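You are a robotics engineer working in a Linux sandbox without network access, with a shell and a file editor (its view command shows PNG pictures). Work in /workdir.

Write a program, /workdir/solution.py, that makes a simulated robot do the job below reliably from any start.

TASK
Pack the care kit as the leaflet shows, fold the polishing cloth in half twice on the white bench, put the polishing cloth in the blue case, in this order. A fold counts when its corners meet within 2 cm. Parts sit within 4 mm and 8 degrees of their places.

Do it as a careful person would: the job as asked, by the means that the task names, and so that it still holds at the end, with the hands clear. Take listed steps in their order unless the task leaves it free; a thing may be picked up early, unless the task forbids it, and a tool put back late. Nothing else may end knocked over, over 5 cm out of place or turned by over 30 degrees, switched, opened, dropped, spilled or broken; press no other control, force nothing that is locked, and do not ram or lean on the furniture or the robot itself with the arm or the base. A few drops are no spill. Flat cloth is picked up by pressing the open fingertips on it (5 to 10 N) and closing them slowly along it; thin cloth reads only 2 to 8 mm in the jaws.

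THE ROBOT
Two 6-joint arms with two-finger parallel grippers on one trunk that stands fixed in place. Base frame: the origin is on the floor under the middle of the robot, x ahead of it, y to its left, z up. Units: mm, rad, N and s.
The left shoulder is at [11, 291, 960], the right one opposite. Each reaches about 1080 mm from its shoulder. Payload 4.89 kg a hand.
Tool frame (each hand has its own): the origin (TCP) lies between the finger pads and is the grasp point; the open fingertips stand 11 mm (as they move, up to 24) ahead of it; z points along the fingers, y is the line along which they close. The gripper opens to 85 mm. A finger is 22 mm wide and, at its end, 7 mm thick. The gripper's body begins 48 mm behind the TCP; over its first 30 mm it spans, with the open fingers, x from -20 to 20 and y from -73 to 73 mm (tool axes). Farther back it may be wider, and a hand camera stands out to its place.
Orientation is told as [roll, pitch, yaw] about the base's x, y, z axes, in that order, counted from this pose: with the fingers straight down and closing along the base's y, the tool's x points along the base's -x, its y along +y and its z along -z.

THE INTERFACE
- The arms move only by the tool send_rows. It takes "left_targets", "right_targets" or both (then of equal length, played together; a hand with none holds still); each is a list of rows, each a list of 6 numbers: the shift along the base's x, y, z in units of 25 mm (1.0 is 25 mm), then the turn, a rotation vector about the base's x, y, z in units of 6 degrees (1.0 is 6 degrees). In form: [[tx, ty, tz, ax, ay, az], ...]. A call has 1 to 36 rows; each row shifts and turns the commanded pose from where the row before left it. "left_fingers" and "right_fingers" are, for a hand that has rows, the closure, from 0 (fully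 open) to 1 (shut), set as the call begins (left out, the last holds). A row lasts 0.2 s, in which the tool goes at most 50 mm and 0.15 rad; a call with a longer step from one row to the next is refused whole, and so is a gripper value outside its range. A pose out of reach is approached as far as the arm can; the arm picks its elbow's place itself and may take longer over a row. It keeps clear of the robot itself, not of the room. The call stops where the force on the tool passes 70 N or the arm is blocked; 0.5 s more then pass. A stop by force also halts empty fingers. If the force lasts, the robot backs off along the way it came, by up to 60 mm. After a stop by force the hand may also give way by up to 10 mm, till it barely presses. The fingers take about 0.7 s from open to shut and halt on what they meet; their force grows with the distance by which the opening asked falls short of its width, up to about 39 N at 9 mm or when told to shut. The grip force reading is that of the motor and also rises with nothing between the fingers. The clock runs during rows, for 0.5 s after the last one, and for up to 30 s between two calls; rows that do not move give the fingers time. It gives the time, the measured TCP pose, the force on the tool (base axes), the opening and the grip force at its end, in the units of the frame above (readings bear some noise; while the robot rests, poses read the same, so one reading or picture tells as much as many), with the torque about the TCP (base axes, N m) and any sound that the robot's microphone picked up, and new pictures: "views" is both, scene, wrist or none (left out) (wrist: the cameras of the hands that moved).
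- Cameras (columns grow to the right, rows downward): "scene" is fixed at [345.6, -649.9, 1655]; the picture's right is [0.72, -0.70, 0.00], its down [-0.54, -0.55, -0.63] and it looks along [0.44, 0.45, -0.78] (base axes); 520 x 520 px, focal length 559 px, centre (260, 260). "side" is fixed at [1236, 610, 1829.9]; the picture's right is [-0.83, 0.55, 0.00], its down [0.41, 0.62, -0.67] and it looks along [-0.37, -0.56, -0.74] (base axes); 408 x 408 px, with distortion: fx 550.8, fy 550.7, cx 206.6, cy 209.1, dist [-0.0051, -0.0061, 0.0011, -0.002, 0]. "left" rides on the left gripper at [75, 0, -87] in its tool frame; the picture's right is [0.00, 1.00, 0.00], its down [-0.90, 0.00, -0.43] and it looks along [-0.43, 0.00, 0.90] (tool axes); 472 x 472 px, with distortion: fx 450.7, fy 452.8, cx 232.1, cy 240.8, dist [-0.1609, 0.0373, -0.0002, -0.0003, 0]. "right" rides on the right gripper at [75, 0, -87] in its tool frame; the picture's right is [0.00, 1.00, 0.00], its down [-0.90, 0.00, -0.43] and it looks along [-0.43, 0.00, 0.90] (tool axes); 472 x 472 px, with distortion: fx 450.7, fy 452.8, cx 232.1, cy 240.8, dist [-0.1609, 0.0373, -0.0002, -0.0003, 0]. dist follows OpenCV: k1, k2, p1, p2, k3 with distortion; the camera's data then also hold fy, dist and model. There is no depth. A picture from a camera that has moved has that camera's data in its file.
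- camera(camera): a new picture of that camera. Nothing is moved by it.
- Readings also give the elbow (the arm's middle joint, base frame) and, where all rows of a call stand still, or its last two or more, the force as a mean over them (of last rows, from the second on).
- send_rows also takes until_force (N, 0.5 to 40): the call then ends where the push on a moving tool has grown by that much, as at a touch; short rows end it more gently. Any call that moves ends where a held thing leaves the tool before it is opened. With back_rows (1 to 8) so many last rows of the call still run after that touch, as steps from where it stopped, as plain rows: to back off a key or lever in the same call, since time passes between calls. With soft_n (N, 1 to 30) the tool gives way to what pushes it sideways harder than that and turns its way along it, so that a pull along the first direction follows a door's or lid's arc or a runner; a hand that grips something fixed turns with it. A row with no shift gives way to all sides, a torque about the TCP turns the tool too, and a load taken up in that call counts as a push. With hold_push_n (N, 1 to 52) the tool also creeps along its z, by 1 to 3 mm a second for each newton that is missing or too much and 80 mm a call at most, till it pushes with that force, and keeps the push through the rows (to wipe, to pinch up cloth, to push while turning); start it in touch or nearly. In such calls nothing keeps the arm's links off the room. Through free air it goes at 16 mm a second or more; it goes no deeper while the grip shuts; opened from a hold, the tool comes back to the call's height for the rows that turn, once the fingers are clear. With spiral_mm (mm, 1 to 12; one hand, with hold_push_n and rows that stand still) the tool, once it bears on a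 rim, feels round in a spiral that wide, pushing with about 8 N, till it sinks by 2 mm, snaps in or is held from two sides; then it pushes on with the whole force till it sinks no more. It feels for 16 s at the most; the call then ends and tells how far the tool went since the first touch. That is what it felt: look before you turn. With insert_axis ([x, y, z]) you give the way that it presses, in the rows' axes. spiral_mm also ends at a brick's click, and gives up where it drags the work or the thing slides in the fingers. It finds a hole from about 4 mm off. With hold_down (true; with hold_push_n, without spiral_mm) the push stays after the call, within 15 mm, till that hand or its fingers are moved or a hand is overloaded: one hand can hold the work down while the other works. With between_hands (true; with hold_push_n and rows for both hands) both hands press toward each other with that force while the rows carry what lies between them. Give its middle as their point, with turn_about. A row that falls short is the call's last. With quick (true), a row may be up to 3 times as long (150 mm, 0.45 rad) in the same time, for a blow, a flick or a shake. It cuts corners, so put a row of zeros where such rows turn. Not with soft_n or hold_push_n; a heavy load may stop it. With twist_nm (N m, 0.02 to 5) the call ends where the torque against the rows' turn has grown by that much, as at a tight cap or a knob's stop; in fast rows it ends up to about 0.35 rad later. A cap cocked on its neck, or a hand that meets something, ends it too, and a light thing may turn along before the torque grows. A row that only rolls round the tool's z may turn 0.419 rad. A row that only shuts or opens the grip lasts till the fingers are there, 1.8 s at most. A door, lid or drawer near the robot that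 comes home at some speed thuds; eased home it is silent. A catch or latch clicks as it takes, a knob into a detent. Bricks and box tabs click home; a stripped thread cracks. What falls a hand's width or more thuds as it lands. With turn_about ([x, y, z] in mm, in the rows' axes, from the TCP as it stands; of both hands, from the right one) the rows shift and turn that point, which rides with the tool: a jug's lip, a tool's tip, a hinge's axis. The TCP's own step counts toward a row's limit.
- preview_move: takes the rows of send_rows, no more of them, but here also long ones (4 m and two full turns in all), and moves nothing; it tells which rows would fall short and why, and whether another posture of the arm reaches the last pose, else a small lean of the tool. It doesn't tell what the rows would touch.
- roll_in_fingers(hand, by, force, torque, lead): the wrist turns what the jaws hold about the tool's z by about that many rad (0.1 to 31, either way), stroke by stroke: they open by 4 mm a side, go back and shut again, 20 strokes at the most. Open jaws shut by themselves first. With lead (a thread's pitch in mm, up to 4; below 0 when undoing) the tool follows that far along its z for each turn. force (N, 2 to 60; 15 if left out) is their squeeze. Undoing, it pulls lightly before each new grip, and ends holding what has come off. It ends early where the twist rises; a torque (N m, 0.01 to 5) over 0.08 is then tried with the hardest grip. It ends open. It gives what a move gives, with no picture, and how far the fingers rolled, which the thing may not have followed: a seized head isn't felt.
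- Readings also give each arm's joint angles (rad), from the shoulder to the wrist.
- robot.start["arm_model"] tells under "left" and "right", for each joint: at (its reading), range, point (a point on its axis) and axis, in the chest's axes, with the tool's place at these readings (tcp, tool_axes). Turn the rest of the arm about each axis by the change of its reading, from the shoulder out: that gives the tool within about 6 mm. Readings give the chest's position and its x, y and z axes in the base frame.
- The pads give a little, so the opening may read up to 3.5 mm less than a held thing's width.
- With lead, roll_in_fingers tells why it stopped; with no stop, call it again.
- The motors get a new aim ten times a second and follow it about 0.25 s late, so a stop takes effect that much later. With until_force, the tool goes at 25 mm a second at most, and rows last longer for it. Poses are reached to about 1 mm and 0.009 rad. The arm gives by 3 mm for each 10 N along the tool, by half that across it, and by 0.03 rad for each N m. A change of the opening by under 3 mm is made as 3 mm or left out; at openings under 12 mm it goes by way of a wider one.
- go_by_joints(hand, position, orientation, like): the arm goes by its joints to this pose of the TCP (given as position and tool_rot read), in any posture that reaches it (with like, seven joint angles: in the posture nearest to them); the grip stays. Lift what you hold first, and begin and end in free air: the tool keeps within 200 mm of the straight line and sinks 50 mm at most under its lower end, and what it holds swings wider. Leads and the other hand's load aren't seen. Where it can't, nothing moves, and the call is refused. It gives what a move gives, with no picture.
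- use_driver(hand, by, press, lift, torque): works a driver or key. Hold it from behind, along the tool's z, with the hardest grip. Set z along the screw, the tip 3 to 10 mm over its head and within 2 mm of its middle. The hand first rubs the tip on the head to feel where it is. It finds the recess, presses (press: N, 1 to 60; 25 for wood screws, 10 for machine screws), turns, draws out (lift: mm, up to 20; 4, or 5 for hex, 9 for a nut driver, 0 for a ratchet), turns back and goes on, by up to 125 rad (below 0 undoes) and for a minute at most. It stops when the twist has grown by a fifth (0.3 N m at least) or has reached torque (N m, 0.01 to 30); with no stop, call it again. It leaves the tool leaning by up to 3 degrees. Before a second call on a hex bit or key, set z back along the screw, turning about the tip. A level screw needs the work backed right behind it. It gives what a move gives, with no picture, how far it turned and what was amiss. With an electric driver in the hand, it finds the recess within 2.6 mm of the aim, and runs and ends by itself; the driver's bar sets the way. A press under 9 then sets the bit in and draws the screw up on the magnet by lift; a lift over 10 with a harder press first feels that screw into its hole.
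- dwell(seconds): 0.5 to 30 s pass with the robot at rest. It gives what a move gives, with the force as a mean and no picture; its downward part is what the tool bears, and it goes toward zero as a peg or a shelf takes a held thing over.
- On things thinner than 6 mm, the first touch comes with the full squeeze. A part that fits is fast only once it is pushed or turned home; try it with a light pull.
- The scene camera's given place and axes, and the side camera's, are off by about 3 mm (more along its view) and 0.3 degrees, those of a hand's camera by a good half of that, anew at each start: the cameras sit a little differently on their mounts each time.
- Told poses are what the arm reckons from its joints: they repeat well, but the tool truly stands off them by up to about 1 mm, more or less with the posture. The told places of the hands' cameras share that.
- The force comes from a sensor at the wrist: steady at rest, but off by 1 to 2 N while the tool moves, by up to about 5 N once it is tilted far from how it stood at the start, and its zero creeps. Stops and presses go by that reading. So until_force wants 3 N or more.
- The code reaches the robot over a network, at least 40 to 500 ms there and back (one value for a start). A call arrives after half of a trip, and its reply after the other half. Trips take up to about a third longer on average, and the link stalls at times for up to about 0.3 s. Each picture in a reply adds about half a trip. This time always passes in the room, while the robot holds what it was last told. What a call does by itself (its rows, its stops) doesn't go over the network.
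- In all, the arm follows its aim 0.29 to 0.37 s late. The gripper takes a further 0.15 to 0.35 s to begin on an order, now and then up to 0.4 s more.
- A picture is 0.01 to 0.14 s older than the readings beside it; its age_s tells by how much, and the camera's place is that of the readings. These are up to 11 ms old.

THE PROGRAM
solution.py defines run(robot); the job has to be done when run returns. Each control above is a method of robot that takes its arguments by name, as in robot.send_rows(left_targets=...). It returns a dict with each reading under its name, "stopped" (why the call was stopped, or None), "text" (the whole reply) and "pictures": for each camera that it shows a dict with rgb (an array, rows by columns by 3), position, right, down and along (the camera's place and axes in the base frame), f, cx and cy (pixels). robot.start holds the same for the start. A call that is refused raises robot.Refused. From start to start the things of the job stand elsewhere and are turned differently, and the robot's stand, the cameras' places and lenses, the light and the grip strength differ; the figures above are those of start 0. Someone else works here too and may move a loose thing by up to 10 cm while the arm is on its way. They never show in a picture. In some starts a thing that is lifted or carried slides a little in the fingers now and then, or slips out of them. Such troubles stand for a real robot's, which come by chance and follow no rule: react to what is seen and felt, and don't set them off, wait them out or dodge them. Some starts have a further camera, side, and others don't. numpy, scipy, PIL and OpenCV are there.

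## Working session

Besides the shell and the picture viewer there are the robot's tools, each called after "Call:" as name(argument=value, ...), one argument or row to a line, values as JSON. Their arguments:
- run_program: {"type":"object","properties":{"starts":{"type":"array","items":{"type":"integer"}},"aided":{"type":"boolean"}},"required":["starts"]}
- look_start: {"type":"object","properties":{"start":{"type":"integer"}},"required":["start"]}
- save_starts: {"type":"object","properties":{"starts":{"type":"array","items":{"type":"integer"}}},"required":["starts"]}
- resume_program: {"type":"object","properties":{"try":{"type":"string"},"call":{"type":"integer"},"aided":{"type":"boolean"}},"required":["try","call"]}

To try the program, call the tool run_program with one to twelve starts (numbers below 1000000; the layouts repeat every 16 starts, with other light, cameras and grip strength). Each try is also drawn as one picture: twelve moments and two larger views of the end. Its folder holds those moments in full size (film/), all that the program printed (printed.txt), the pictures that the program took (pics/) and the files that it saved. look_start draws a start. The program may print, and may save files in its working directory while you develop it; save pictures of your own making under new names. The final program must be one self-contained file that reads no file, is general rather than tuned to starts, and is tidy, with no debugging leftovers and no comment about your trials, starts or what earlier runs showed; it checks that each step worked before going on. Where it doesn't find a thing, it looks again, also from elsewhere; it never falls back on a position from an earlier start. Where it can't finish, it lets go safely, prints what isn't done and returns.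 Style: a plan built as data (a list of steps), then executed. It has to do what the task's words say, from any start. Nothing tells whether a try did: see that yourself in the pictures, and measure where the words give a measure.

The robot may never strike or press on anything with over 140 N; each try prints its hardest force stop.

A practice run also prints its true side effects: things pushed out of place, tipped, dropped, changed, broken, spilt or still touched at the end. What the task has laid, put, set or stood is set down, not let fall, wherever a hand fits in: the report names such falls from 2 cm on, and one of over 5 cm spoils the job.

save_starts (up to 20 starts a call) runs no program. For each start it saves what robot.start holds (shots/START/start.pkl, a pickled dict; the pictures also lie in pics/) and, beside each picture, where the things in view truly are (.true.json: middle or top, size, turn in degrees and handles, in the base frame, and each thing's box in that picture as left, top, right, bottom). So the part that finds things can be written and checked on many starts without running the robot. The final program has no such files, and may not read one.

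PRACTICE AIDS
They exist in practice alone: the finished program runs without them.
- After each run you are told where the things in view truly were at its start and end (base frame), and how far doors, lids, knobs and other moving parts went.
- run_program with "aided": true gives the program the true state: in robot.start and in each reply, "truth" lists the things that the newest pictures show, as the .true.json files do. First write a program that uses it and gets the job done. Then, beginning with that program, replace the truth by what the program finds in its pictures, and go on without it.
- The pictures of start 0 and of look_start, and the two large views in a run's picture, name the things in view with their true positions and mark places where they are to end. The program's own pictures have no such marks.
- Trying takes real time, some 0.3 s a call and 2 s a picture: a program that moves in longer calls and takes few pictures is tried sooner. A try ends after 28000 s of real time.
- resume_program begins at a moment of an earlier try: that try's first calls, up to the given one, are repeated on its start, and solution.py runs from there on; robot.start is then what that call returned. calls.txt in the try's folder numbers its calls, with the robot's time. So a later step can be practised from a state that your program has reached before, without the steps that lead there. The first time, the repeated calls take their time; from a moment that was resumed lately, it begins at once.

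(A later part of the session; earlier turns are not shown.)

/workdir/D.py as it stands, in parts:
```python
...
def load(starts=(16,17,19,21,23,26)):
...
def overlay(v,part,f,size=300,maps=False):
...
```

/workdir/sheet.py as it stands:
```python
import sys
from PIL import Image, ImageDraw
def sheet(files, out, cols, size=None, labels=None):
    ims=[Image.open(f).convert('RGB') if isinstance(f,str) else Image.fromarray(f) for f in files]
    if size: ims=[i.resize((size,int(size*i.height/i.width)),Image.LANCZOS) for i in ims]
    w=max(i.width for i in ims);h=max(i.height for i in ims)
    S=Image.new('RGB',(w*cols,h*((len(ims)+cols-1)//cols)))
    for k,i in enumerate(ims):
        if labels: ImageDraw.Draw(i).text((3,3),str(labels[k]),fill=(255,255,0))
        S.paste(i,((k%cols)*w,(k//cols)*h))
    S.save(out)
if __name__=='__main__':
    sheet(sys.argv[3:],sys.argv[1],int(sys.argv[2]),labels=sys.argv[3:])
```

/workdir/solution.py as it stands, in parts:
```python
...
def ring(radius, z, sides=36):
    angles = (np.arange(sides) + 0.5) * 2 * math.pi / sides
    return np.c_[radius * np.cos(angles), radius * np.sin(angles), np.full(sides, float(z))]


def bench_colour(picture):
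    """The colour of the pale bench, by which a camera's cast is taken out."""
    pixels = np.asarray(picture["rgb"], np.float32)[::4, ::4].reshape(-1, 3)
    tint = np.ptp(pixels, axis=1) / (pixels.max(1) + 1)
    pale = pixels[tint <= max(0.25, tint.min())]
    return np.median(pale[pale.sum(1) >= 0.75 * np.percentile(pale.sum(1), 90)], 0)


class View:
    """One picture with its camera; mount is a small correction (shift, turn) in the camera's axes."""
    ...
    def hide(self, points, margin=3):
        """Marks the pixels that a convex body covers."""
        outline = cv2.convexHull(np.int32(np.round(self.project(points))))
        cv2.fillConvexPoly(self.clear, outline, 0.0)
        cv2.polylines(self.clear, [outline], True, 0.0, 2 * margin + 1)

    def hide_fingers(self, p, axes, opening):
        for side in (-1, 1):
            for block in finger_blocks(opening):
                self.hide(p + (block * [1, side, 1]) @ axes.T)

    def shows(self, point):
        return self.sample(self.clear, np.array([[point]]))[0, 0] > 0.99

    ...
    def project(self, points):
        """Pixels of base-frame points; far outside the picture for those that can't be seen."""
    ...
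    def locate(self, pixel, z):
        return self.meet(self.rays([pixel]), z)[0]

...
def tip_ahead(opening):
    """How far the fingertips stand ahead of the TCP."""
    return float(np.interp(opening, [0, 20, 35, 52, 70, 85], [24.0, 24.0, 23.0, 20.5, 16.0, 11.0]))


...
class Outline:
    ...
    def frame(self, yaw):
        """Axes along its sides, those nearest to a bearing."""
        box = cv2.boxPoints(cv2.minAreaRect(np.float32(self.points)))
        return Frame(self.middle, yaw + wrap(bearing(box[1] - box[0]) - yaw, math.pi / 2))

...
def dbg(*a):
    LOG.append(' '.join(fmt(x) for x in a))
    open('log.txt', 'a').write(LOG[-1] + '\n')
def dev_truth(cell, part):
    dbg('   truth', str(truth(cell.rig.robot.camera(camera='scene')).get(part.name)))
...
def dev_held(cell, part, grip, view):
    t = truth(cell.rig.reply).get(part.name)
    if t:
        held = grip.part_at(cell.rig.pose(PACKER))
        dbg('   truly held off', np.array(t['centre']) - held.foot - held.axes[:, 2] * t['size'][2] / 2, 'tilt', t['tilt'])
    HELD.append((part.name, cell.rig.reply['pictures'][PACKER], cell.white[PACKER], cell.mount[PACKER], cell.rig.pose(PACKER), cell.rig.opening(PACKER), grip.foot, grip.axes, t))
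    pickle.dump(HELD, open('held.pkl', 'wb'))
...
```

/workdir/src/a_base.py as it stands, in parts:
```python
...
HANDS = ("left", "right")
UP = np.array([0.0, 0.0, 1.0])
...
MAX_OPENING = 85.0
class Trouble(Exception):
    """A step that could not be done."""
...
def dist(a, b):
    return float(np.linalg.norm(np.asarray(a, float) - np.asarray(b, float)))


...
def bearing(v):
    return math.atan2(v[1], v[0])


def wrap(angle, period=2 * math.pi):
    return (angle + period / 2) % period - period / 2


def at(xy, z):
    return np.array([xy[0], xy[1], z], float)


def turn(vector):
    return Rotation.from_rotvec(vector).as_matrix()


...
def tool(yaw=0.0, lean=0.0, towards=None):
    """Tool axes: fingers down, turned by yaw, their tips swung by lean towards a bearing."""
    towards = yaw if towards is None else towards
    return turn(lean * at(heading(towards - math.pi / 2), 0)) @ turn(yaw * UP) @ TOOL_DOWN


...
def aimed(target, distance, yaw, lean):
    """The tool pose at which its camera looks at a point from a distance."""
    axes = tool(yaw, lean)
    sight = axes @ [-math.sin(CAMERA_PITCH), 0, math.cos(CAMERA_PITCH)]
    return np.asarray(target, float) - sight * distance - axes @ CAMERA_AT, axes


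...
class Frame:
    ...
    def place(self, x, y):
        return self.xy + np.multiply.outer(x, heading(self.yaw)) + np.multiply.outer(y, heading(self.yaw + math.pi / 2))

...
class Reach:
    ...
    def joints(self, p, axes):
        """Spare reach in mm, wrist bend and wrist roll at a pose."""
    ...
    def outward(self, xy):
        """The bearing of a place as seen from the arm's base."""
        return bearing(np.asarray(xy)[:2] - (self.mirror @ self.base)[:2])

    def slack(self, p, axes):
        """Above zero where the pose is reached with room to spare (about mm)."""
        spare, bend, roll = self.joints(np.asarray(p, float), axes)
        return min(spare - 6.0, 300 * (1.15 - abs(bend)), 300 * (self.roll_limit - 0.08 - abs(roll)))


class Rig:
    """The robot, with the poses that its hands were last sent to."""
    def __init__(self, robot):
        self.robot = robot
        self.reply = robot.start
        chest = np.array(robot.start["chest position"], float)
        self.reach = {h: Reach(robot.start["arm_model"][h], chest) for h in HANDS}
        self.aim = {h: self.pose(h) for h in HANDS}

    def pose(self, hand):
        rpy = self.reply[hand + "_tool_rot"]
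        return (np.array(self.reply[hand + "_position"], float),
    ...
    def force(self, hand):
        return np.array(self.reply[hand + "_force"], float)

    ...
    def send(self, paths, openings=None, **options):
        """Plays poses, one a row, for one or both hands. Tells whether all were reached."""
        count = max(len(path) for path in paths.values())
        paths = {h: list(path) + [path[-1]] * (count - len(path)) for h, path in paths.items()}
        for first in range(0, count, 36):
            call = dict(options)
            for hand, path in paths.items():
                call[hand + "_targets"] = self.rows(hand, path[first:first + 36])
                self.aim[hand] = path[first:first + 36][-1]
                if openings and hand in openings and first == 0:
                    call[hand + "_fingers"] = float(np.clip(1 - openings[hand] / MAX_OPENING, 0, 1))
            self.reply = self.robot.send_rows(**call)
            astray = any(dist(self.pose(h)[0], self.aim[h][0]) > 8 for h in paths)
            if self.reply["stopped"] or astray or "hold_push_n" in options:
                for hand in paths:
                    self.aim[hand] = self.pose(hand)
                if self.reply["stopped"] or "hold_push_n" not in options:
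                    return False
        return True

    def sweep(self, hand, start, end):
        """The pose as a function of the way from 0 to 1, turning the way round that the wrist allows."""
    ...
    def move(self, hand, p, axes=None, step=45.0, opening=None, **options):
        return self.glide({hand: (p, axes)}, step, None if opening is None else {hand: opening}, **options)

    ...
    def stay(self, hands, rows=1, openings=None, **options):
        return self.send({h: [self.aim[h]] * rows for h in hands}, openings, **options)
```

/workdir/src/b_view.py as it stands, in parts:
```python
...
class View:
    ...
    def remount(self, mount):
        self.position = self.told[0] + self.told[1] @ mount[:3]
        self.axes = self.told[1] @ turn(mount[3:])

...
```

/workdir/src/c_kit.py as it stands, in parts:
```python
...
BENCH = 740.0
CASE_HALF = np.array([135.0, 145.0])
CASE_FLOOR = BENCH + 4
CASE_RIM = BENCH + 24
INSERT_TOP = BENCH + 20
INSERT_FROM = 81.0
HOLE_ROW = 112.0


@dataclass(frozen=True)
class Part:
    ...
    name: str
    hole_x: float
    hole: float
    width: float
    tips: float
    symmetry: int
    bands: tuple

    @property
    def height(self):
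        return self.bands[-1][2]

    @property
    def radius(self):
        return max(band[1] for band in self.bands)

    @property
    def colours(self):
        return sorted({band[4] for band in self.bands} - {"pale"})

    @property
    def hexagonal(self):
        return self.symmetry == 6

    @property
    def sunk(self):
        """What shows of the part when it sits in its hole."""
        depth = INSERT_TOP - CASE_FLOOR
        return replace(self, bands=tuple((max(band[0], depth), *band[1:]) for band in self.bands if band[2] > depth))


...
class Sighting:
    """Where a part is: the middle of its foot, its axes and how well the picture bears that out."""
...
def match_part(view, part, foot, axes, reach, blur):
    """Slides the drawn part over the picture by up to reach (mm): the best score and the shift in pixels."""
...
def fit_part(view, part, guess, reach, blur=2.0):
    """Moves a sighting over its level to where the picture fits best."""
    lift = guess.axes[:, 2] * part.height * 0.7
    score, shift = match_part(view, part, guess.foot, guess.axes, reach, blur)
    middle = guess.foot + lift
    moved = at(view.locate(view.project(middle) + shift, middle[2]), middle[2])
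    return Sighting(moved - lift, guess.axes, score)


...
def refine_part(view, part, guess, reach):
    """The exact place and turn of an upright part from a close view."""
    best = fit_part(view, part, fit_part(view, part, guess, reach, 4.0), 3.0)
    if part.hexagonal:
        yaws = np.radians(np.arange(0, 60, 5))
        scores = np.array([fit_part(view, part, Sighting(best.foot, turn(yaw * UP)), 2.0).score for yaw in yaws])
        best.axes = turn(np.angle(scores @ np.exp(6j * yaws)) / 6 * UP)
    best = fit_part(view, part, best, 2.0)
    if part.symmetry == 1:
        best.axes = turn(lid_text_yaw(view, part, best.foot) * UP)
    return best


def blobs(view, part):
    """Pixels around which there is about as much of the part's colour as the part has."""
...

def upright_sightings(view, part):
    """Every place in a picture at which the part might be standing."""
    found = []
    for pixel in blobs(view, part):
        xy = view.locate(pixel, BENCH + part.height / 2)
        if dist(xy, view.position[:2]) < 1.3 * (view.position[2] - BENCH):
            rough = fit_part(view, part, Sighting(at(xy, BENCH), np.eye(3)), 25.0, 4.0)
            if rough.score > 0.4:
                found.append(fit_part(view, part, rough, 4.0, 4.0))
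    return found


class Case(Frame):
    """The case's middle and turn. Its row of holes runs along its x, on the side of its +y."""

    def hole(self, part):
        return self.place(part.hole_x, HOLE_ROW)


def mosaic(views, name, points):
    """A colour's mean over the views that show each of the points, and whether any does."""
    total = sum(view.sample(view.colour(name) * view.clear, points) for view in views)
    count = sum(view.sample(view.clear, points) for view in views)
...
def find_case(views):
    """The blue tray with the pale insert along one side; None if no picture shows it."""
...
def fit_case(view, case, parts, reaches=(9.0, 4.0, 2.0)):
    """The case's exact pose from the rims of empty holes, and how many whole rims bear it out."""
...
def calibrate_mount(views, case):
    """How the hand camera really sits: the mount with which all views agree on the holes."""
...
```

```bash
cd /workdir && mkdir -p old && cp -r src old/src_033 && python3 - <<'EOF'
import re
p='src/c_kit.py'; s=open(p).read()

s=s.replace('''    @property
    def upright(self):
        return self.axes[2, 2] > 0.9

''','''    @property
    def upright(self):
        return self.axes[2, 2] > 0.9

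    def along(self, height):
        return self.foot + self.axes[:, 2] * height


STANDING = [np.eye(3)]
LYING = [turn(k * math.pi / 6 * UP) @ turn([math.pi / 2, 0, 0]) for k in range(12)]


def resting(part, xy, level, axes):
    """A part that stands or lies on a level, with its middle over a place."""
    middle = at(xy, level + (part.height if axes[2, 2] > 0.9 else part.width) / 2)
    return Sighting(middle - axes[:, 2] * part.height / 2, axes)

''')

s=s.replace('''    lift = guess.axes[:, 2] * part.height * 0.7
    score, shift = match_part(view, part, guess.foot, guess.axes, reach, blur)
    middle = guess.foot + lift
    moved = at(view.locate(view.project(middle) + shift, middle[2]), middle[2])
    return Sighting(moved - lift, guess.axes, score)
''','''    score, shift = match_part(view, part, guess.foot, guess.axes, reach, blur)
    middle = guess.along(0.7 * part.height)
    moved = at(view.locate(view.project(middle) + shift, middle[2]), middle[2])
    return Sighting(guess.foot + moved - middle, guess.axes, score)
''')

s=s.replace('''    """The exact place and turn of an upright part from a close view."""
    best = fit_part(view, part, fit_part(view, part, guess, reach, 4.0), 3.0)
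    if part.hexagonal:
''','''    """The exact place and turn of a part from a close view."""
    best = fit_part(view, part, fit_part(view, part, guess, reach, 4.0), 3.0)
    if not guess.upright:
        middle, level = best.along(part.height / 2), best.foot[2] - part.width / 2
        return max((fit_part(view, part, resting(part, middle, level, turn(angle * UP) @ best.axes), 5.0)
                    for angle in np.radians(np.arange(-21, 22, 3))), key=lambda fit: fit.score)
    if part.hexagonal:
''')

a=s.index('def upright_sightings'); b=s.index('class Case(Frame)')
s=s[:a]+'''def sightings(view, part, postures, ground):
    """Every place in a picture at which the part might be resting in one of these postures."""
    found = []
    for pixel in blobs(view, part):
        xy = view.locate(pixel, BENCH + 20)
        if dist(xy, view.position[:2]) > 1.3 * (view.position[2] - BENCH):
            continue
        rough = max((fit_part(view, part, resting(part, xy, BENCH, axes), 30.0, 4.0) for axes in postures),
                    key=lambda fit: fit.score)
        if rough.score > 0.4:
            middle = rough.along(part.height / 2)
            level = float(ground(middle))
            xy = view.locate(view.project(middle), middle[2] + level - BENCH)
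            found.append(fit_part(view, part, resting(part, xy, level, rough.axes), 4.0, 4.0))
    return found


'''+s[b:]
s=s.replace('''HOLE_ROW = 112.0
''','''HOLE_ROW = 112.0
FLOOR_MIDDLE = -31.0
''')
s=s.replace('''        return self.place(part.hole_x, HOLE_ROW)
''','''        return self.place(part.hole_x, HOLE_ROW)

    def floor(self):
        """The middle of the free floor beside the insert."""
        return self.place(0.0, FLOOR_MIDDLE)
''')
open(p,'w').write(s)

p='src/a_base.py'; s=open(p).read()
s=s.replace('''        self.aim = {h: self.pose(h) for h in HANDS}

    def pose''','''        self.aim = {h: self.pose(h) for h in HANDS}
        self.shut = {h: False for h in HANDS}

    def pose''')
s=s.replace('''                    call[hand + "_fingers"] = float(np.clip(1 - openings[hand] / MAX_OPENING, 0, 1))
''','''                    call[hand + "_fingers"] = float(np.clip(1 - openings[hand] / MAX_OPENING, 0, 1))
                    self.shut[hand] = openings[hand] == 0
''')
open(p,'w').write(s)
EOF
cat > src/d_pack.py <<'EOF'


# ---------------------------------------------------------------- what the robot knows

PACKER = "right"
TRAVEL = BENCH + 135
PARKED = {"left": np.array([400.0, 450.0, 1050.0]), "right": np.array([400.0, -480.0, 1050.0])}
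LOOKOUTS = [[(380, -430, 0.12), (360, -130, 0.12), (640, -110, 0.05), (660, -400, 0.0)],
            [(330, -280, -0.1), (520, -640, 0.0), (560, -260, 0.2), (480, 80, 0.05)]]


class Cell:
    """The robot and what it has seen of the bench so far."""

    def __init__(self, robot):
        self.rig = Rig(robot)
        self.white = {}
        self.mount = {hand: np.zeros(6) for hand in HANDS}
        self.case = None
        self.edge = None
        self.cloth = None
        self.parts = {}
        self.packed = []

    def look(self, hand):
        self.rig.stay([hand], views="wrist")
        picture = self.rig.reply["pictures"][hand]
        view = View(picture, self.white.setdefault(hand, bench_colour(picture)), self.mount[hand])
        view.hide_fingers(*self.rig.pose(hand), self.rig.opening(hand))
        return view

    def travel(self, hand, p, axes, opening=None):
        """Goes to a pose over the top of everything on the bench."""
        rig = self.rig
        if rig.aim[hand][0][2] < TRAVEL - 1:
            rig.move(hand, at(rig.aim[hand][0], TRAVEL))
        arrived = rig.move(hand, at(p, max(p[2], TRAVEL)), axes, opening=opening)
        return arrived and (p[2] >= TRAVEL or rig.move(hand, p, axes))

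    def park(self, hand):
        self.travel(hand, PARKED[hand], tool())

    def look_at(self, hand, target, distance, yaw=0.0, lean=0.0, opening=None):
        """A picture of a point; yaw counts from the outward direction, and the hand leans to reach."""
        reach = self.rig.reach[hand]
        for more in np.arange(0, 0.9, 0.1):
            p, axes = aimed(target, distance + 100 * more, reach.outward(target) + yaw, lean + more)
            if min(reach.slack(p, axes), reach.slack(at(p, max(p[2], TRAVEL)), axes)) > 0:
                break
            yaw *= 0.8
        self.travel(hand, p, axes, opening)
        return self.look(hand)

    def ground(self, xy):
        """The height of what lies under a place: the bench, or the case's floor or insert."""
        local = self.case.local(xy)
        if (np.abs(local) > CASE_HALF).any():
            return BENCH
        return INSERT_TOP if local[1] > INSERT_FROM else CASE_FLOOR

    def seat(self, part):
        return Sighting(at(self.case.hole(part), CASE_FLOOR), turn(self.case.yaw * UP))

    def others(self, part):
        return [(other, self.seat(other) if other in self.packed else self.parts[other])
                for other in KIT if other is not part and (other in self.packed or other in self.parts)]

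    def unpacked(self):
        return [part for part in KIT if part not in self.packed]


def hide_part(view, part, sighting):
    for z0, r0, z1, r1, _, _ in part.bands:
        view.hide(sighting.foot + np.vstack([ring(r0 + 1, z0), ring(r1 + 1, z1)]) @ sighting.axes.T, 1)


def best_sighting(cell, views, part):
    """The place of a loose part on which the pictures agree best; None if they don't show it."""
    best = Sighting(None, None, 0.5)
    for postures in (STANDING, LYING):
        for view in views:
            for found in sightings(view, part, postures, cell.ground):
                middle = found.along(part.height / 2)
                if cell.ground(middle) > BENCH and part.colours == ["black"] and found.score < 0.75:
                    continue
                elsewhere = [fit_part(other, part, found, 8.0, 4.0).score for other in views
                             if other is not view and other.shows(middle)]
                found.score = 0.6 * found.score + 0.4 * max(elsewhere, default=0.5) - 0.03 * (not found.upright)
                best = max(best, found, key=lambda sighting: sighting.score)
        dbg('best', part.name, len(postures), best.foot, best.score)  # dev
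        if best.score > 0.8:
            break
    return best if best.foot is not None else None


def survey(cell, wanted):
    """Looks over the bench for the case and the loose parts, from more places if one is missing."""
    views = []
    for lookouts in LOOKOUTS:
        for x, y, lean in lookouts:
            cell.travel(PACKER, np.array([x, y, BENCH + 360.0]), tool(0, lean), MAX_OPENING)
            views.append(cell.look(PACKER))
        case = find_case(views)
        if case is None:
            continue
        if cell.case is None or not case.agrees(cell.case):
            cell.case = case
        found = {part: best_sighting(cell, views, part) for part in cell.unpacked()}
        cell.parts = {part: sighting for part, sighting in found.items() if sighting}
        if all(part in cell.parts for part in wanted):
            break
    if cell.case is None:
        raise Trouble("the blue case was not found")


def calibrate(cell):
    """Looks at the row of holes from all round, for its exact place and for the camera's mount."""
    for _ in range(3):
        middle = at(cell.case.place(0, HOLE_ROW), INSERT_TOP)
        views = [cell.look_at(PACKER, middle, distance, yaw, lean) for yaw, distance, lean in
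                 ((-1.5, 300, -0.1), (-1.5, 215, 0), (0, 215, 0), (1.5, 215, 0), (1.5, 300, -0.1))]
        result = calibrate_mount(views, cell.case)
        if result:
            cell.mount[PACKER], cell.case = result
            return
        survey(cell, [])
    raise Trouble("the holes of the case were not found")


def follow_case(cell):
    """Makes sure of the case's place, and finds it anew if it has been moved."""
    holes = cell.unpacked()
    for yaw, distance in ((0.0, 480), (0.9, 520), (-0.9, 560)):
        case = find_case([cell.look_at(PACKER, at(cell.case.xy, BENCH), distance, yaw, -0.2)])
        dbg('follow', case and (case.xy - cell.case.xy, wrap(case.yaw - cell.case.yaw)))  # dev
        if case is None:
            continue
        if case.agrees(cell.case):
            case = cell.case
        if holes:
            view = cell.look_at(PACKER, at(case.hole(holes[len(holes) // 2]), INSERT_TOP), 260, yaw, -0.2)
            case, support = fit_case(view, case, holes)
        if not holes or support > 0.5:
            cell.case = case
            return
    raise Trouble("the blue case was lost from sight")


# ---------------------------------------------------------------- planning a grasp

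@dataclass
class Grip:
    """A held part's foot and axes in the tool frame."""
    foot: np.ndarray
    axes: np.ndarray

    @classmethod
    def between(cls, pose, sighting):
        return cls(pose[1].T @ (sighting.foot - pose[0]), pose[1].T @ sighting.axes)

    def part_at(self, pose):
        return Sighting(pose[0] + pose[1] @ self.foot, pose[1] @ self.axes)

    def tool_for(self, sighting):
        axes = sighting.axes @ self.axes.T
        return sighting.foot - axes @ self.foot, axes


@lru_cache
def hand_points(opening):
    """Points on the fingers, the gripper's body and its camera, in the tool frame."""
    def box(*spans):
        return np.stack(np.meshgrid(*[np.linspace(a, b, n) for a, b, n in spans]), -1).reshape(-1, 3)

    inner, tip = opening / 2, tip_ahead(opening)
    finger = np.vstack([box((-11, 11, 5), (inner, inner + 8, 2), (tip - 36, tip, 5)),
                        box((-16, 16, 5), (inner + 3, inner + 26, 4), (-48, tip - 40, 3))])
    return np.vstack([finger, finger * [1, -1, 1], box((-36, 36, 7), (-36, 36, 7), (-110, -50, 2)),
                      box((-20, 20, 4), (-73, 73, 13), (-78, -48, 2)), box((40, 102, 6), (-26, 26, 5), (-115, -66, 3)),
                      box((-72, -40, 3), (-16, 16, 3), (-115, -70, 2))])


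def clearance(cell, part, points):
    """The least gap between points and the bench, the case and the other parts."""
    local = cell.case.local(points)
    outside = (np.abs(local) - CASE_HALF).max(-1)
    z = points[:, 2]
    gaps = [z - BENCH + 4, np.maximum(np.abs(outside + 2.5) - 2.5, z - CASE_RIM + 2), np.maximum(outside, z - CASE_FLOOR + 4),
            np.maximum(np.maximum(outside, INSERT_FROM - local[:, 1]), z - INSERT_TOP + 2)]
    for other, sighting in cell.others(part):
        own = (points - sighting.foot) @ sighting.axes
        gaps.append(np.maximum(np.hypot(own[:, 0], own[:, 1]) - other.radius,
                               np.abs(own[:, 2] - other.height / 2) - other.height / 2))
    return float(np.min(gaps))


def pose_cost(cell, part, pose, opening):
    """How awkward a pose of the packing hand is; infinite if out of reach or too close to something."""
    reach, (p, axes) = cell.rig.reach[PACKER], pose
    if min(reach.slack(p, axes), reach.slack(at(p, TRAVEL + 20), axes)) < 0:
        return math.inf
    gap = clearance(cell, part, p + hand_points(opening) @ axes.T)
    return math.inf if gap < 1.5 else 12 / gap + 0.25 * reach.joints(p, axes)[2] ** 2


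def grasp_pose(part, sighting, yaw, lean):
    """The tool around a part, the lower edge of its fingertips at the part's grasp height or just off the ground."""
    axes = tool(yaw, lean)
    lowest = sighting.along(part.tips) if sighting.upright else sighting.along(0.6 * part.height) + UP * (3 - part.width / 2)
    return lowest + UP * (11 * abs(math.sin(lean)) + 8 * math.cos(lean)) - axes[:, 2] * (tip_ahead(part.width) - 8), axes


def grasp_choices(part, sighting):
    """Yaws and leans of the tool at a part, in groups from the plainest on."""
    if not sighting.upright:
        footward = bearing(-sighting.axes[:, 2])
        return [[(footward, lean), (footward + math.pi, -lean)] for lean in (0.0, 0.3, 0.66, 0.9, 0.78)]
    yaws = np.arange(6) * math.pi / 3 + math.pi / 6 if part.hexagonal else np.arange(24) * math.pi / 12
    return [[(sighting.yaw + yaw, lean) for yaw in yaws] for lean in (0.0, 0.12, 0.24, 0.36, 0.5)]


def turned_seats(cell, part):
    """The ways in which a part may sit in its hole, each with a price for straying from the leaflet."""
    seat = cell.seat(part)
    if part.hexagonal:
        turns = [(k * math.pi / 3, 0.0) for k in range(6)]
    elif part.symmetry == 1:
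        turns = [(0.0, 0.0), (math.pi, 20.0)]
    else:
        turns = [(k * math.pi / 12, 0.0) for k in range(24)]
    return [(Sighting(seat.foot, turn(angle * UP) @ seat.axes), price) for angle, price in turns]


def spare_places(cell, part, postures):
    """Where a part may wait on the case's free floor for a better grasp."""
    return [(resting(part, cell.case.place(x, FLOOR_MIDDLE + y), CASE_FLOOR, axes), math.hypot(x, y) / 50)
            for x in (-55, 0, 55) for y in (-40, 0, 40) for axes in postures]


def standing_places(cell, part):
    return spare_places(cell, part, [turn(k * math.pi / 6 * UP) for k in range(12)])


def lying_places(cell, part):
    """Those from which the part can be stood up."""
    return [(place, price) for place, price in spare_places(cell, part, LYING)
            if any(pose_cost(cell, part, grasp_pose(part, place, *choice), part.width + 18) < 3
                   for group in grasp_choices(part, place)[2:4] for choice in group)]


def best_placing(cell, part, grip, goals):
    """The cost and the goal of the easiest way to set a held part down."""
    return min(((price + pose_cost(cell, part, grip.tool_for(goal), part.width + 8), goal) for goal, price in goals),
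               key=lambda option: option[0], default=(math.inf, None))


def plan_grasp(cell, part, sighting, goals):
    """The yaw, lean and opening with which to take a part to one of the goals; None if none will do."""
    for group in grasp_choices(part, sighting):
        options = []
        for yaw, lean in group:
            pose = grasp_pose(part, sighting, yaw, lean)
            cost, opening = min((pose_cost(cell, part, pose, part.width + spare) + price, part.width + spare)
                                for spare, price in ((18, 0.0), (10, 1.0)))
            if cost < math.inf:
                options.append((cost + best_placing(cell, part, Grip.between(pose, sighting), goals)[0], yaw, lean, opening))
        if options and min(options)[0] < math.inf:
            return min(options)[1:]
    return None


# ---------------------------------------------------------------- packing a part

def approach_part(cell, part):
    """A close look at a loose part and its neighbours; searches for it if it is no longer there."""
    for attempt in range(4):
        if part in cell.parts:
            guess = cell.parts.pop(part)
            middle = guess.along(part.height / 2)
            view = cell.look_at(PACKER, at(middle, BENCH + 15), 240, 0.0, 0.05, MAX_OPENING)
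            close = refine_part(view, part, guess, 25.0)
            dbg('close', part.name, close.foot, close.upright, close.score)  # dev
            if close.score > 0.5 and guess.score > 0:
                for other in cell.unpacked():
                    near = [found for found in sightings(view, other, STANDING, cell.ground) if found.score > 0.65]
                    if near:
                        cell.parts[other] = max(near, key=lambda found: found.score)
                cell.parts[part] = close
                return close
            if attempt == 0:
                found = best_sighting(cell, [cell.look_at(PACKER, middle, 420, yaw, 0.1) for yaw in (-0.7, 0.7)], part)
                if found:
                    cell.parts[part] = found
                    continue
        survey(cell, [part])
    raise Trouble(f"the {part.name} was not found")


def take(cell, part, sighting, yaw, lean, opening):
    """Closes the fingers on a part. Gives the grip, or None if the part was not where it had been."""
    rig = cell.rig
    shown = part.sunk if sighting.foot[2] < cell.ground(sighting.foot) - 8 else part
    rise = UP * ((part.height - part.tips if sighting.upright else part.width) + 14)
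    p, axes = grasp_pose(part, sighting, yaw, lean)
    cell.travel(PACKER, p + rise, axes, opening)
    close = refine_part(cell.look(PACKER), shown, sighting, 6.0)
    dbg('pre', close.foot - sighting.foot, close.score, np.degrees(wrap(close.yaw - sighting.yaw, math.pi / 3)))  # dev
    if close.score < 0.45 or dist(close.along(part.height / 2), sighting.along(part.height / 2)) > 6:
        return None
    if part.hexagonal or not sighting.upright:
        yaw += wrap(close.yaw - sighting.yaw, math.pi / 3)
    p, axes = grasp_pose(part, close, yaw, lean)
    rig.move(PACKER, p + rise * 0.8, axes)
    if not rig.move(PACKER, p, axes, 5.0, until_force=6.0):
        dbg('touch', rig.pose(PACKER)[0] - p, rig.reply['stopped'])  # dev
        rig.shift(PACKER, rise)
        return None
    last = fit_part(cell.look(PACKER), shown, close, 5.0)
    dbg('at', last.foot - close.foot, last.score, rig.pose(PACKER)[0] - p)  # dev
    if last.score < 0.4 or dist(last.foot, close.foot) > 3:
        return None
    rig.stay([PACKER], 1, {PACKER: 0.0})
    dbg('width', rig.opening(PACKER) - part.width, rig.reply['right_gripper_force'], rig.force(PACKER))  # dev
    if not -4.5 < rig.opening(PACKER) - part.width < (1.5 if sighting.upright else 5.0):
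        rig.stay([PACKER], 1, {PACKER: opening})
        return None
    grip = Grip.between(rig.pose(PACKER), Sighting((last.foot + close.foot) / 2, close.axes))
    grip.foot[1] = 0.0
    return grip


def holds(cell, part):
    return cell.rig.shut[PACKER] and cell.rig.opening(PACKER) > part.width - 8


def carry(cell, part, grip, goal, above):
    """Takes a held part, no higher than needed, to a height above a goal. Tells whether it is still held."""
    rig = cell.rig
    start, end = rig.aim[PACKER], grip.tool_for(goal)
    outside = np.vstack([ring(part.radius + 4, z, 12) for z in (0, part.height)])
    body = np.vstack([hand_points(part.width), grip.foot + outside @ grip.axes.T])
    offset = start[0][2] - grip.part_at(start).foot[2]
    for level in np.arange(CASE_RIM + 14, BENCH + 130, 8.0):
        ends = (at(start[0], level + offset), start[1]), (at(end[0], level + offset), end[1])
        way = rig.sweep(PACKER, *ends)[0]
        if all(clearance(cell, part, p + body @ axes.T) > 11 for p, axes in map(way, np.linspace(0, 1, 40))):
            break
    for p, axes in (*ends, (end[0] + UP * above, end[1])):
        if not rig.move(PACKER, p, axes, 30.0) and holds(cell, part):
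            dbg('carry', rig.reply['stopped'], rig.opening(PACKER))  # dev
            rig.move(PACKER, p, axes, 30.0)
        if not holds(cell, part):
            return False
    return True


def steer(cell, grip, foot):
    """Brings the foot of a held part to a point, trimming off what the arm falls short by."""
    rig = cell.rig
    for _ in range(2):
        error = foot - grip.part_at(rig.pose(PACKER)).foot
        if np.hypot(*error[:2]) < 0.6 and abs(error[2]) < 1.5:
            break
        rig.shift(PACKER, error, 15.0)


def review_grip(cell, part, grip):
    """Looks at the held part, which may have slid down in the fingers. Gives the grip and the picture."""
    view = cell.look(PACKER)
    pose = cell.rig.pose(PACKER)
    held = grip.part_at(pose)
    fits = [fit_part(view, part, Sighting(held.foot - UP * drop, held.axes), 4.0, 3.0) for drop in np.arange(-4, 26)]
    seen = max(fits, key=lambda fit: fit.score - 0.1 * dist(fit.foot[:2], held.foot[:2]))
    dbg('held', seen.foot - held.foot, seen.score)  # dev
    if seen.score > 0.35 and abs(seen.foot[2] - held.foot[2]) > 1.5:
        grip = Grip.between(pose, Sighting(at(held.foot, seen.foot[2]), held.axes))
    for other, sighting in cell.others(part) + [(part, grip.part_at(pose))]:
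        hide_part(view, other, sighting)
    return grip, view


def insert(cell, part, grip):
    """Takes a held part to its hole and lowers it in. Tells whether it stands on the case's floor."""
    rig = cell.rig
    depth = lambda: grip.part_at(rig.pose(PACKER)).foot[2] - CASE_FLOOR
    for attempt in range(3):
        cost, goal = best_placing(cell, part, grip, turned_seats(cell, part))
        if cost == math.inf or not carry(cell, part, grip, goal, INSERT_TOP - CASE_FLOOR + 28):
            return False
        grip, view = review_grip(cell, part, grip)
        dev_held(cell, part, grip, view)  # dev
        case, support = fit_case(view, cell.case, cell.unpacked(), (4.0, 2.0))
        dbg('hole', case.hole(part) - cell.case.hole(part), support)  # dev
        if support > 0.3 or attempt > 0:
            steer(cell, grip, at(case.hole(part) if support > 0.3 else goal.foot, INSERT_TOP + 4))
            rig.shift(PACKER, -UP * (depth() + 2), 2.5, until_force=4.0)
            dbg('down', depth(), bool(rig.reply['stopped']), rig.force(PACKER))  # dev
            if depth() > 3 and holds(cell, part):
                grip, _ = review_grip(cell, part, grip)
            if depth() > 6 and holds(cell, part):
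                rig.stay([PACKER], 4, hold_push_n=8.0, spiral_mm=4.0, insert_axis=[0, 0, -1])
                dbg('spiral', depth())  # dev
            if depth() <= 6 or not holds(cell, part):
                return True
            rig.shift(PACKER, UP * 25, 12.0)
        follow_case(cell)
    return False


def set_aside(cell, part, grip, places):
    """Sets a held part down on the case's free floor."""
    cost, goal = best_placing(cell, part, grip, places)
    if cost == math.inf:
        raise Trouble(f"there is no place to set the {part.name} down")
    if carry(cell, part, grip, goal, 30.0):
        cell.rig.shift(PACKER, -UP * 34, 2.5, until_force=4.0)
        dbg('aside', grip.part_at(cell.rig.pose(PACKER)).foot - goal.foot, cell.rig.reply['stopped'])  # dev


def release(cell, part):
    rig = cell.rig
    rig.stay([PACKER], 1, {PACKER: part.width + 8})
    rig.shift(PACKER, UP * (part.height - part.tips + 12), 12.0)


def in_hole(cell, part, view):
    """The part as a picture shows it in its hole; None if it doesn't."""
    seat = cell.seat(part)
    seen = refine_part(view, part.sunk, seat, 6.0)
    dbg('seated', seen.foot - seat.foot, seen.score, np.degrees(wrap(seen.yaw - seat.yaw, 2 * math.pi / max(part.symmetry, 1))))  # dev
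    return seen if seen.score > SEATED and dist(seen.foot, seat.foot) < 3.5 else None


def sits(cell, part, view):
    """Whether a part is in its hole, by this picture or else by one from another side."""
    top = cell.seat(part).along(part.height)
    return bool(in_hole(cell, part, view) or
                any(in_hole(cell, part, cell.look_at(PACKER, top, 210, yaw, 0.15, MAX_OPENING)) for yaw in (0.0, 1.2)))


def pack(cell, part):
    """Puts one part into its hole, by way of the case's floor if it lies or is hard to get at."""
    for _ in range(8):
        sighting = approach_part(cell, part)
        for places in (turned_seats, standing_places, lying_places)[not sighting.upright:]:
            plan = plan_grasp(cell, part, sighting, places(cell, part))
            if plan:
                break
        else:
            raise Trouble(f"the {part.name} is out of reach")
        dbg(part.name, sighting.foot, sighting.score, plan, places.__name__)  # dev
        grip = take(cell, part, sighting, *plan)
        if grip is None:
            continue
        inserted = places is turned_seats and insert(cell, part, grip)
        if not inserted and holds(cell, part):
            set_aside(cell, part, grip, (standing_places if sighting.upright else places)(cell, part))
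        if not holds(cell, part): dbg('LOST', cell.rig.reply['stopped']); dev_truth(cell, part)  # dev
        cell.parts[part] = grip.part_at(cell.rig.pose(PACKER))
        release(cell, part)
        if inserted and sits(cell, part, cell.look(PACKER)):
            cell.packed.append(part)
            return
    raise Trouble(f"the {part.name} is not in its hole")


def check_kit(cell):
    """Looks along the packed row, and packs again what is not in its hole."""
    follow_case(cell)
    for parts in (KIT[:3], KIT[3:]):
        middle = at(cell.case.hole(parts[1]), INSERT_TOP + 10)
        view = cell.look_at(PACKER, middle, 250, wrap(cell.case.yaw + math.pi / 2 - cell.rig.reach[PACKER].outward(middle), math.pi),
                            0.0, MAX_OPENING)
        for part in parts:
            if not sits(cell, part, view):
                cell.packed.remove(part)
                cell.parts[part] = cell.seat(part)
                pack(cell, part)
EOF
python3 - <<'EOF'
p='/workdir/src/c_kit.py'; s=open(p).read()
s=s.replace('''        return self.place(0.0, FLOOR_MIDDLE)
''','''        return self.place(0.0, FLOOR_MIDDLE)

    def agrees(self, other):
        return dist(self.xy, other.xy) < 12 and abs(wrap(self.yaw - other.yaw)) < 0.08
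''')
open(p,'w').write(s)
EOF
grep -n "sunk" -r runs/016_start17/solution.py; grep -n "" runs/016_start17/calls.txt | sed -n 120,145p | cut -c1-150; ls runs/016_start17/pics | tail -12
```

```text
120:120 238.2 s send_rows
121:121 241.2 s send_rows
122:122 242.9 s send_rows
123:123 244.3 s send_rows
124:124 245.8 s send_rows
125:125 247.7 s send_rows
126:126 249.0 s send_rows
127:127 251.9 s send_rows
128:128 253.1 s send_rows
129:129 255.7 s send_rows
130:130 257.1 s send_rows
131:131 258.4 s send_rows
132:132 260.0 s send_rows
133:133 262.2 s send_rows
134:134 263.5 s send_rows
135:135 265.4 s send_rows
136:136 267.1 s send_rows
137:137 270.9 s send_rows
138:138 272.1 s send_rows
139:139 273.4 s send_rows
140:140 275.1 s send_rows
141:141 276.4 s send_rows
142:142 279.6 s send_rows
143:143 281.3 s send_rows
144:144 282.9 s send_rows
145:145 284.4 s send_rows
182_right.json
182_right.png
184_right.json
184_right.png
187_right.json
187_right.png
190_right.json
190_right.png
196_right.json
196_right.png
204_right.json
204_right.png
```

```bash
cd /workdir && cat L.py D.py; cat runs/016_start17/pics/182_right.json | head -c 900; echo; ls runs/016_start17/pics | grep png | tr '\n' ' '; cat runs/016_start17/log.txt | cut -c1-120 | head -70
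```

```text
import glob as _g
for _f in sorted(_g.glob('/workdir/src/[a-z]_*.py')): exec(compile(open(_f).read(), _f, 'exec'))
import pickle, glob, json, sys, time
from sheet import sheet
from L import *
np.set_printoptions(precision=2,suppress=True,linewidth=200)
def load(starts=(16,17,19,21,23,26)):
    D={}
    for s in starts:
        out,T=pickle.load(open(f'runs/013_start{s}/data.pkl','rb'))
        white=bench_colour(out[2][1]); V=[]
        for tag,pic,pose,w in out:
            v=View(pic,white); v.hide_fingers(*pose,w); v.tag=tag; v.pose=pose; v.w=w; V.append(v)
        c=T['care case']; case=Case(np.array(c['centre'][:2]),np.radians(c['yaw']))
        mount,case=calibrate_mount([v for v in V if v.tag=='holes'],case)
        for v in V: v.remount(mount)
        D[s]=(V,T,case)
    return D
def overlay(v,part,f,size=300,maps=False):
    corner,covers=draw_part(v,part,f.foot,f.axes,12)
    n=max(covers[0].shape); sz=(n,n)
    im=np.clip(patch(v.rgb,corner,sz)*170,0,255)
    if maps: im=np.dstack([patch(v.colour(part.colours[-1]),corner,sz),patch(v.colour(part.colours[0]),corner,sz),1-patch(v.clear,corner,sz)])*255
    im=cv2.resize(np.uint8(im),(size,size),interpolation=cv2.INTER_CUBIC)
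    for c in covers:
        c=cv2.resize(patch(c,(0,0),sz),(size,size))
        cs,_=cv2.findContours(np.uint8(c>.5),cv2.RETR_LIST,cv2.CHAIN_APPROX_NONE); cv2.drawContours(im,cs,-1,(255,0,255),1)
    return np.ascontiguousarray(im[::-1,::-1])
{"position": [703.0, -353.7, 974.5], "right": [-0.0966, 0.9953, 0.0035], "down": [0.8987, 0.0858, 0.4302], "along": [0.4279, 0.0447, -0.9027], "f": 450.7, "cx": 232.1, "cy": 240.8, "fy": 452.8, "dist": [-0.1609, 0.0373, -0.0002, -0.0003, 0], "model": "radial", "age_s": 0.027}
000_left.png 000_right.png 000_scene.png 000_side.png 003_right.png 006_right.png 009_right.png 011_right.png 014_right.png 017_right.png 020_right.png 022_right.png 026_right.png 029_right.png 035_right.png 040_right.png 044_right.png 047_right.png 051_right.png 055_right.png 061_right.png 071_right.png 073_right.png 077_right.png 081_right.png 087_right.png 096_right.png 099_right.png 103_right.png 107_right.png 109_right.png 111_right.png 114_right.png 118_right.png 121_right.png 127_right.png 135_right.png 138_right.png 141_right.png 144_right.png 150_right.png 158_right.png 160_right.png 164_right.png 167_right.png 173_right.png 182_right.png 184_right.png 187_right.png 190_right.png 196_right.png 204_right.png glass cleaner bottle [866.23, -115.76, 740.0] 0.87 [0.26, 0.0, 48.0]
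pre [0.25, -0.35, 0.0] 0.89 0.00
at [-0.02, 0.42, 0.0] 0.84 [0.02, 0.51, -0.03]
width -0.50 42.90 [0.4, -1.1, 0.9]
held [-0.36, 0.3, 0.0] 0.84
   truly held off [0.15, -0.3, -0.1] tilt 0
hole [-0.19, -0.01] 0.53
down -0.20 True [0.7, -0.1, 0.9]
seated [-0.2, -0.11, 0.0] 0.67 0.00
brass gland [491.83, -11.55, 740.0] 0.75 [0.55, 0.0, 44.0]
pre [0.21, -0.07, 0.0] 0.88 -0.31
at [0.15, 0.34, 0.0] 0.79 [-0.33, -0.08, -0.6]
width -0.10 43.10 [0.7, -0.3, 0.5]
held [-0.0, 0.26, -0.0] 0.62
   truly held off [-0.12, -0.25, -0.5] tilt 0
hole [-0.25, 0.1] 0.62
down 0.10 True [1.1, 0.1, 0.6]
seated [0.29, 0.04, 0.0] 0.58 -1.25
grease tub [800.95, -183.91, 740.0] 0.84 [-2.08, 0.0, 54.0]
pre [-3.54, 15.73, 0.0] 0.00 29.00
grease tub [860.46, -129.82, 740.0] 0.84 [-0.47, 0.0, 54.0]
pre [0.19, 0.02, 0.0] 0.81 0.00
at [0.05, -0.2, 0.0] 0.79 [0.45, 0.5, 0.65]
width 0.00 42.80 [0.8, -0.1, 1.2]
held [-0.21, 0.03, 0.0] 0.66
   truly held off [-0.11, -0.02, -0.0] tilt 0
hole [0.33, -0.13] 2.25
down 0.20 True [1.0, -0.6, 1.0]
seated [0.32, 0.3, 0.0] 0.82 0.90
stopping plug [648.92, -151.16, 740.0] 0.86 [6.23, 0.0, 41.0]
pre [0.02, 0.36, 0.0] 0.93 0.31
at [0.32, -0.02, 0.0] 0.91 [0.16, 0.51, 0.3]
width 0.30 43.30 [0.7, -0.1, 1.4]
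held [-0.15, -0.02, 0.0] 0.67
   truly held off [0.19, -0.3, 0.4] tilt 1
hole [-0.13, 0.11] 0.68
down -0.30 True [0.9, -0.1, 1.0]
seated [-0.04, 0.64, 0.0] 0.65 0.70
drying capsule [491.89, -86.75, 740.0] 0.59 [0.52, 0.0, 44.0]
pre [-0.02, -0.15, 0.0] 0.70 0.00
at [0.68, 0.33, 0.0] 0.80 [-0.47, 0.2, 0.6]
width -0.10 42.60 [1.1, -0.1, 0.7]
held [-0.38, 0.11, -0.0] 0.76
   truly held off [-0.32, 0.14, 0.0] tilt 0
hole [0.09, 0.43] 0.60
down 0.10 True [0.8, 0.1, 1.1]
seated [0.33, 0.13, 0.0] 0.17 0.00
touch-up paint pot [497.13, -166.35, 740.0] 0.88 [0.26, 0.0, 47.5]
pre [-0.17, -0.03, 0.0] 0.91 0.00
at [0.22, 0.17, 0.0] 0.90 [-0.26, 0.48, -0.37]
width 0.00 42.90 [0.7, 0.2, 1.6]
held [-0.0, 0.19, 0.0] 0.85
   truly held off [-0.01, -0.08, 0.3] tilt 1
hole [0.03, 0.35] 0.53
down 0.10 True [1.3, -0.3, 0.9]
seated [-0.16, 1.12, 0.0] 0.53 0.00
```

```bash
cd /workdir && cat > t10.py <<'EOF'
from D import *
import os,re
def pic(d,n,cam='right'):
    j=json.load(open(f'{d}/pics/{n:03d}_{cam}.json')); j['rgb']=cv2.imread(f'{d}/pics/{n:03d}_{cam}.png')[:,:,::-1].copy(); return j
def views(d):
    ns=sorted(int(os.path.basename(f)[:3]) for f in glob.glob(d+'/pics/*_right.png'))[1:]
    white=bench_colour(pic(d,ns[0])); V=[View(pic(d,n),white) for n in ns]
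    for v,n in zip(V,ns): v.n=n
    case=find_case(V[:4]); mount,case=calibrate_mount(V[4:9],case)
    for v in V: v.remount(mount)
    return V,case
if __name__=='__main__':
  ims=[]
  for d in sorted(glob.glob('runs/016_start*'))[:6]:
    V,case=views(d); out=[]
    for k,part in enumerate(KIT):
        seat=Sighting(at(case.hole(part),CASE_FLOOR),turn(case.yaw*UP))
        neg=max(refine_part(v,part.sunk,seat,6.0).score for v in V[4:9])
        pos=[refine_part(v,part.sunk,seat,6.0) for v in V[-8:]]
        out.append('%.2f|'%neg+' '.join('%.2f'%p.score for p in pos if p.score>0.01))
        if k==4:
            for v,p in zip(V[-8:],pos):
                if p.score>0.01 and len(ims)<12: ims.append(overlay(v,part.sunk,p,250))
    print(d[-7:],' ; '.join(out))
  while len(ims)%6: ims.append(ims[0]*0)
  cv2.imwrite('v/a.png',np.vstack([np.hstack(ims[i:i+6]) for i in range(0,len(ims),6)])[:,:,::-1])
EOF
python3 t10.py
```

```text
start17 0.00| ; 0.07|0.38 ; 0.00|0.72 0.69 0.75 ; 0.28|0.63 0.63 0.64 0.61 ; 0.00|0.57 0.44 0.16 0.07 ; 0.00|0.23 0.85
start18 0.00| ; 0.07|0.01 0.28 ; 0.00|0.38 0.83 0.56 ; 0.32|0.25 0.68 0.68 0.69 ; 0.00|0.58 0.77 0.70 0.72 ; 0.02|0.21 0.94
start20 0.00|0.48 ; 0.08|0.47 0.37 ; 0.00|0.76 0.56 ; 0.28|0.24 0.62 0.25 0.56 ; 0.00|0.55 0.68 0.33 0.79 ; 0.00|0.22 0.92
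start21 0.00| ; 0.07| ; 0.00|0.75 0.66 ; 0.31|0.76 0.71 0.56 0.65 ; 0.00|0.54 0.61 0.21 0.15 ; 0.00|0.21 0.88
start22 0.00| ; 0.07|0.35 ; 0.00|0.66 0.65 0.70 ; 0.30|0.63 0.66 0.36 0.60 ; 0.00|0.56 0.60 0.17 0.15 ; 0.00|0.23 0.93
start23 0.00|0.76 0.33 ; 0.07|0.56 ; 0.00|0.73 0.67 0.39 ; 0.31|0.60 0.67 0.27 0.58 0.51 ; 0.00|0.56 0.74 0.41 0.15 ; 0.00|0.21 0.90
```

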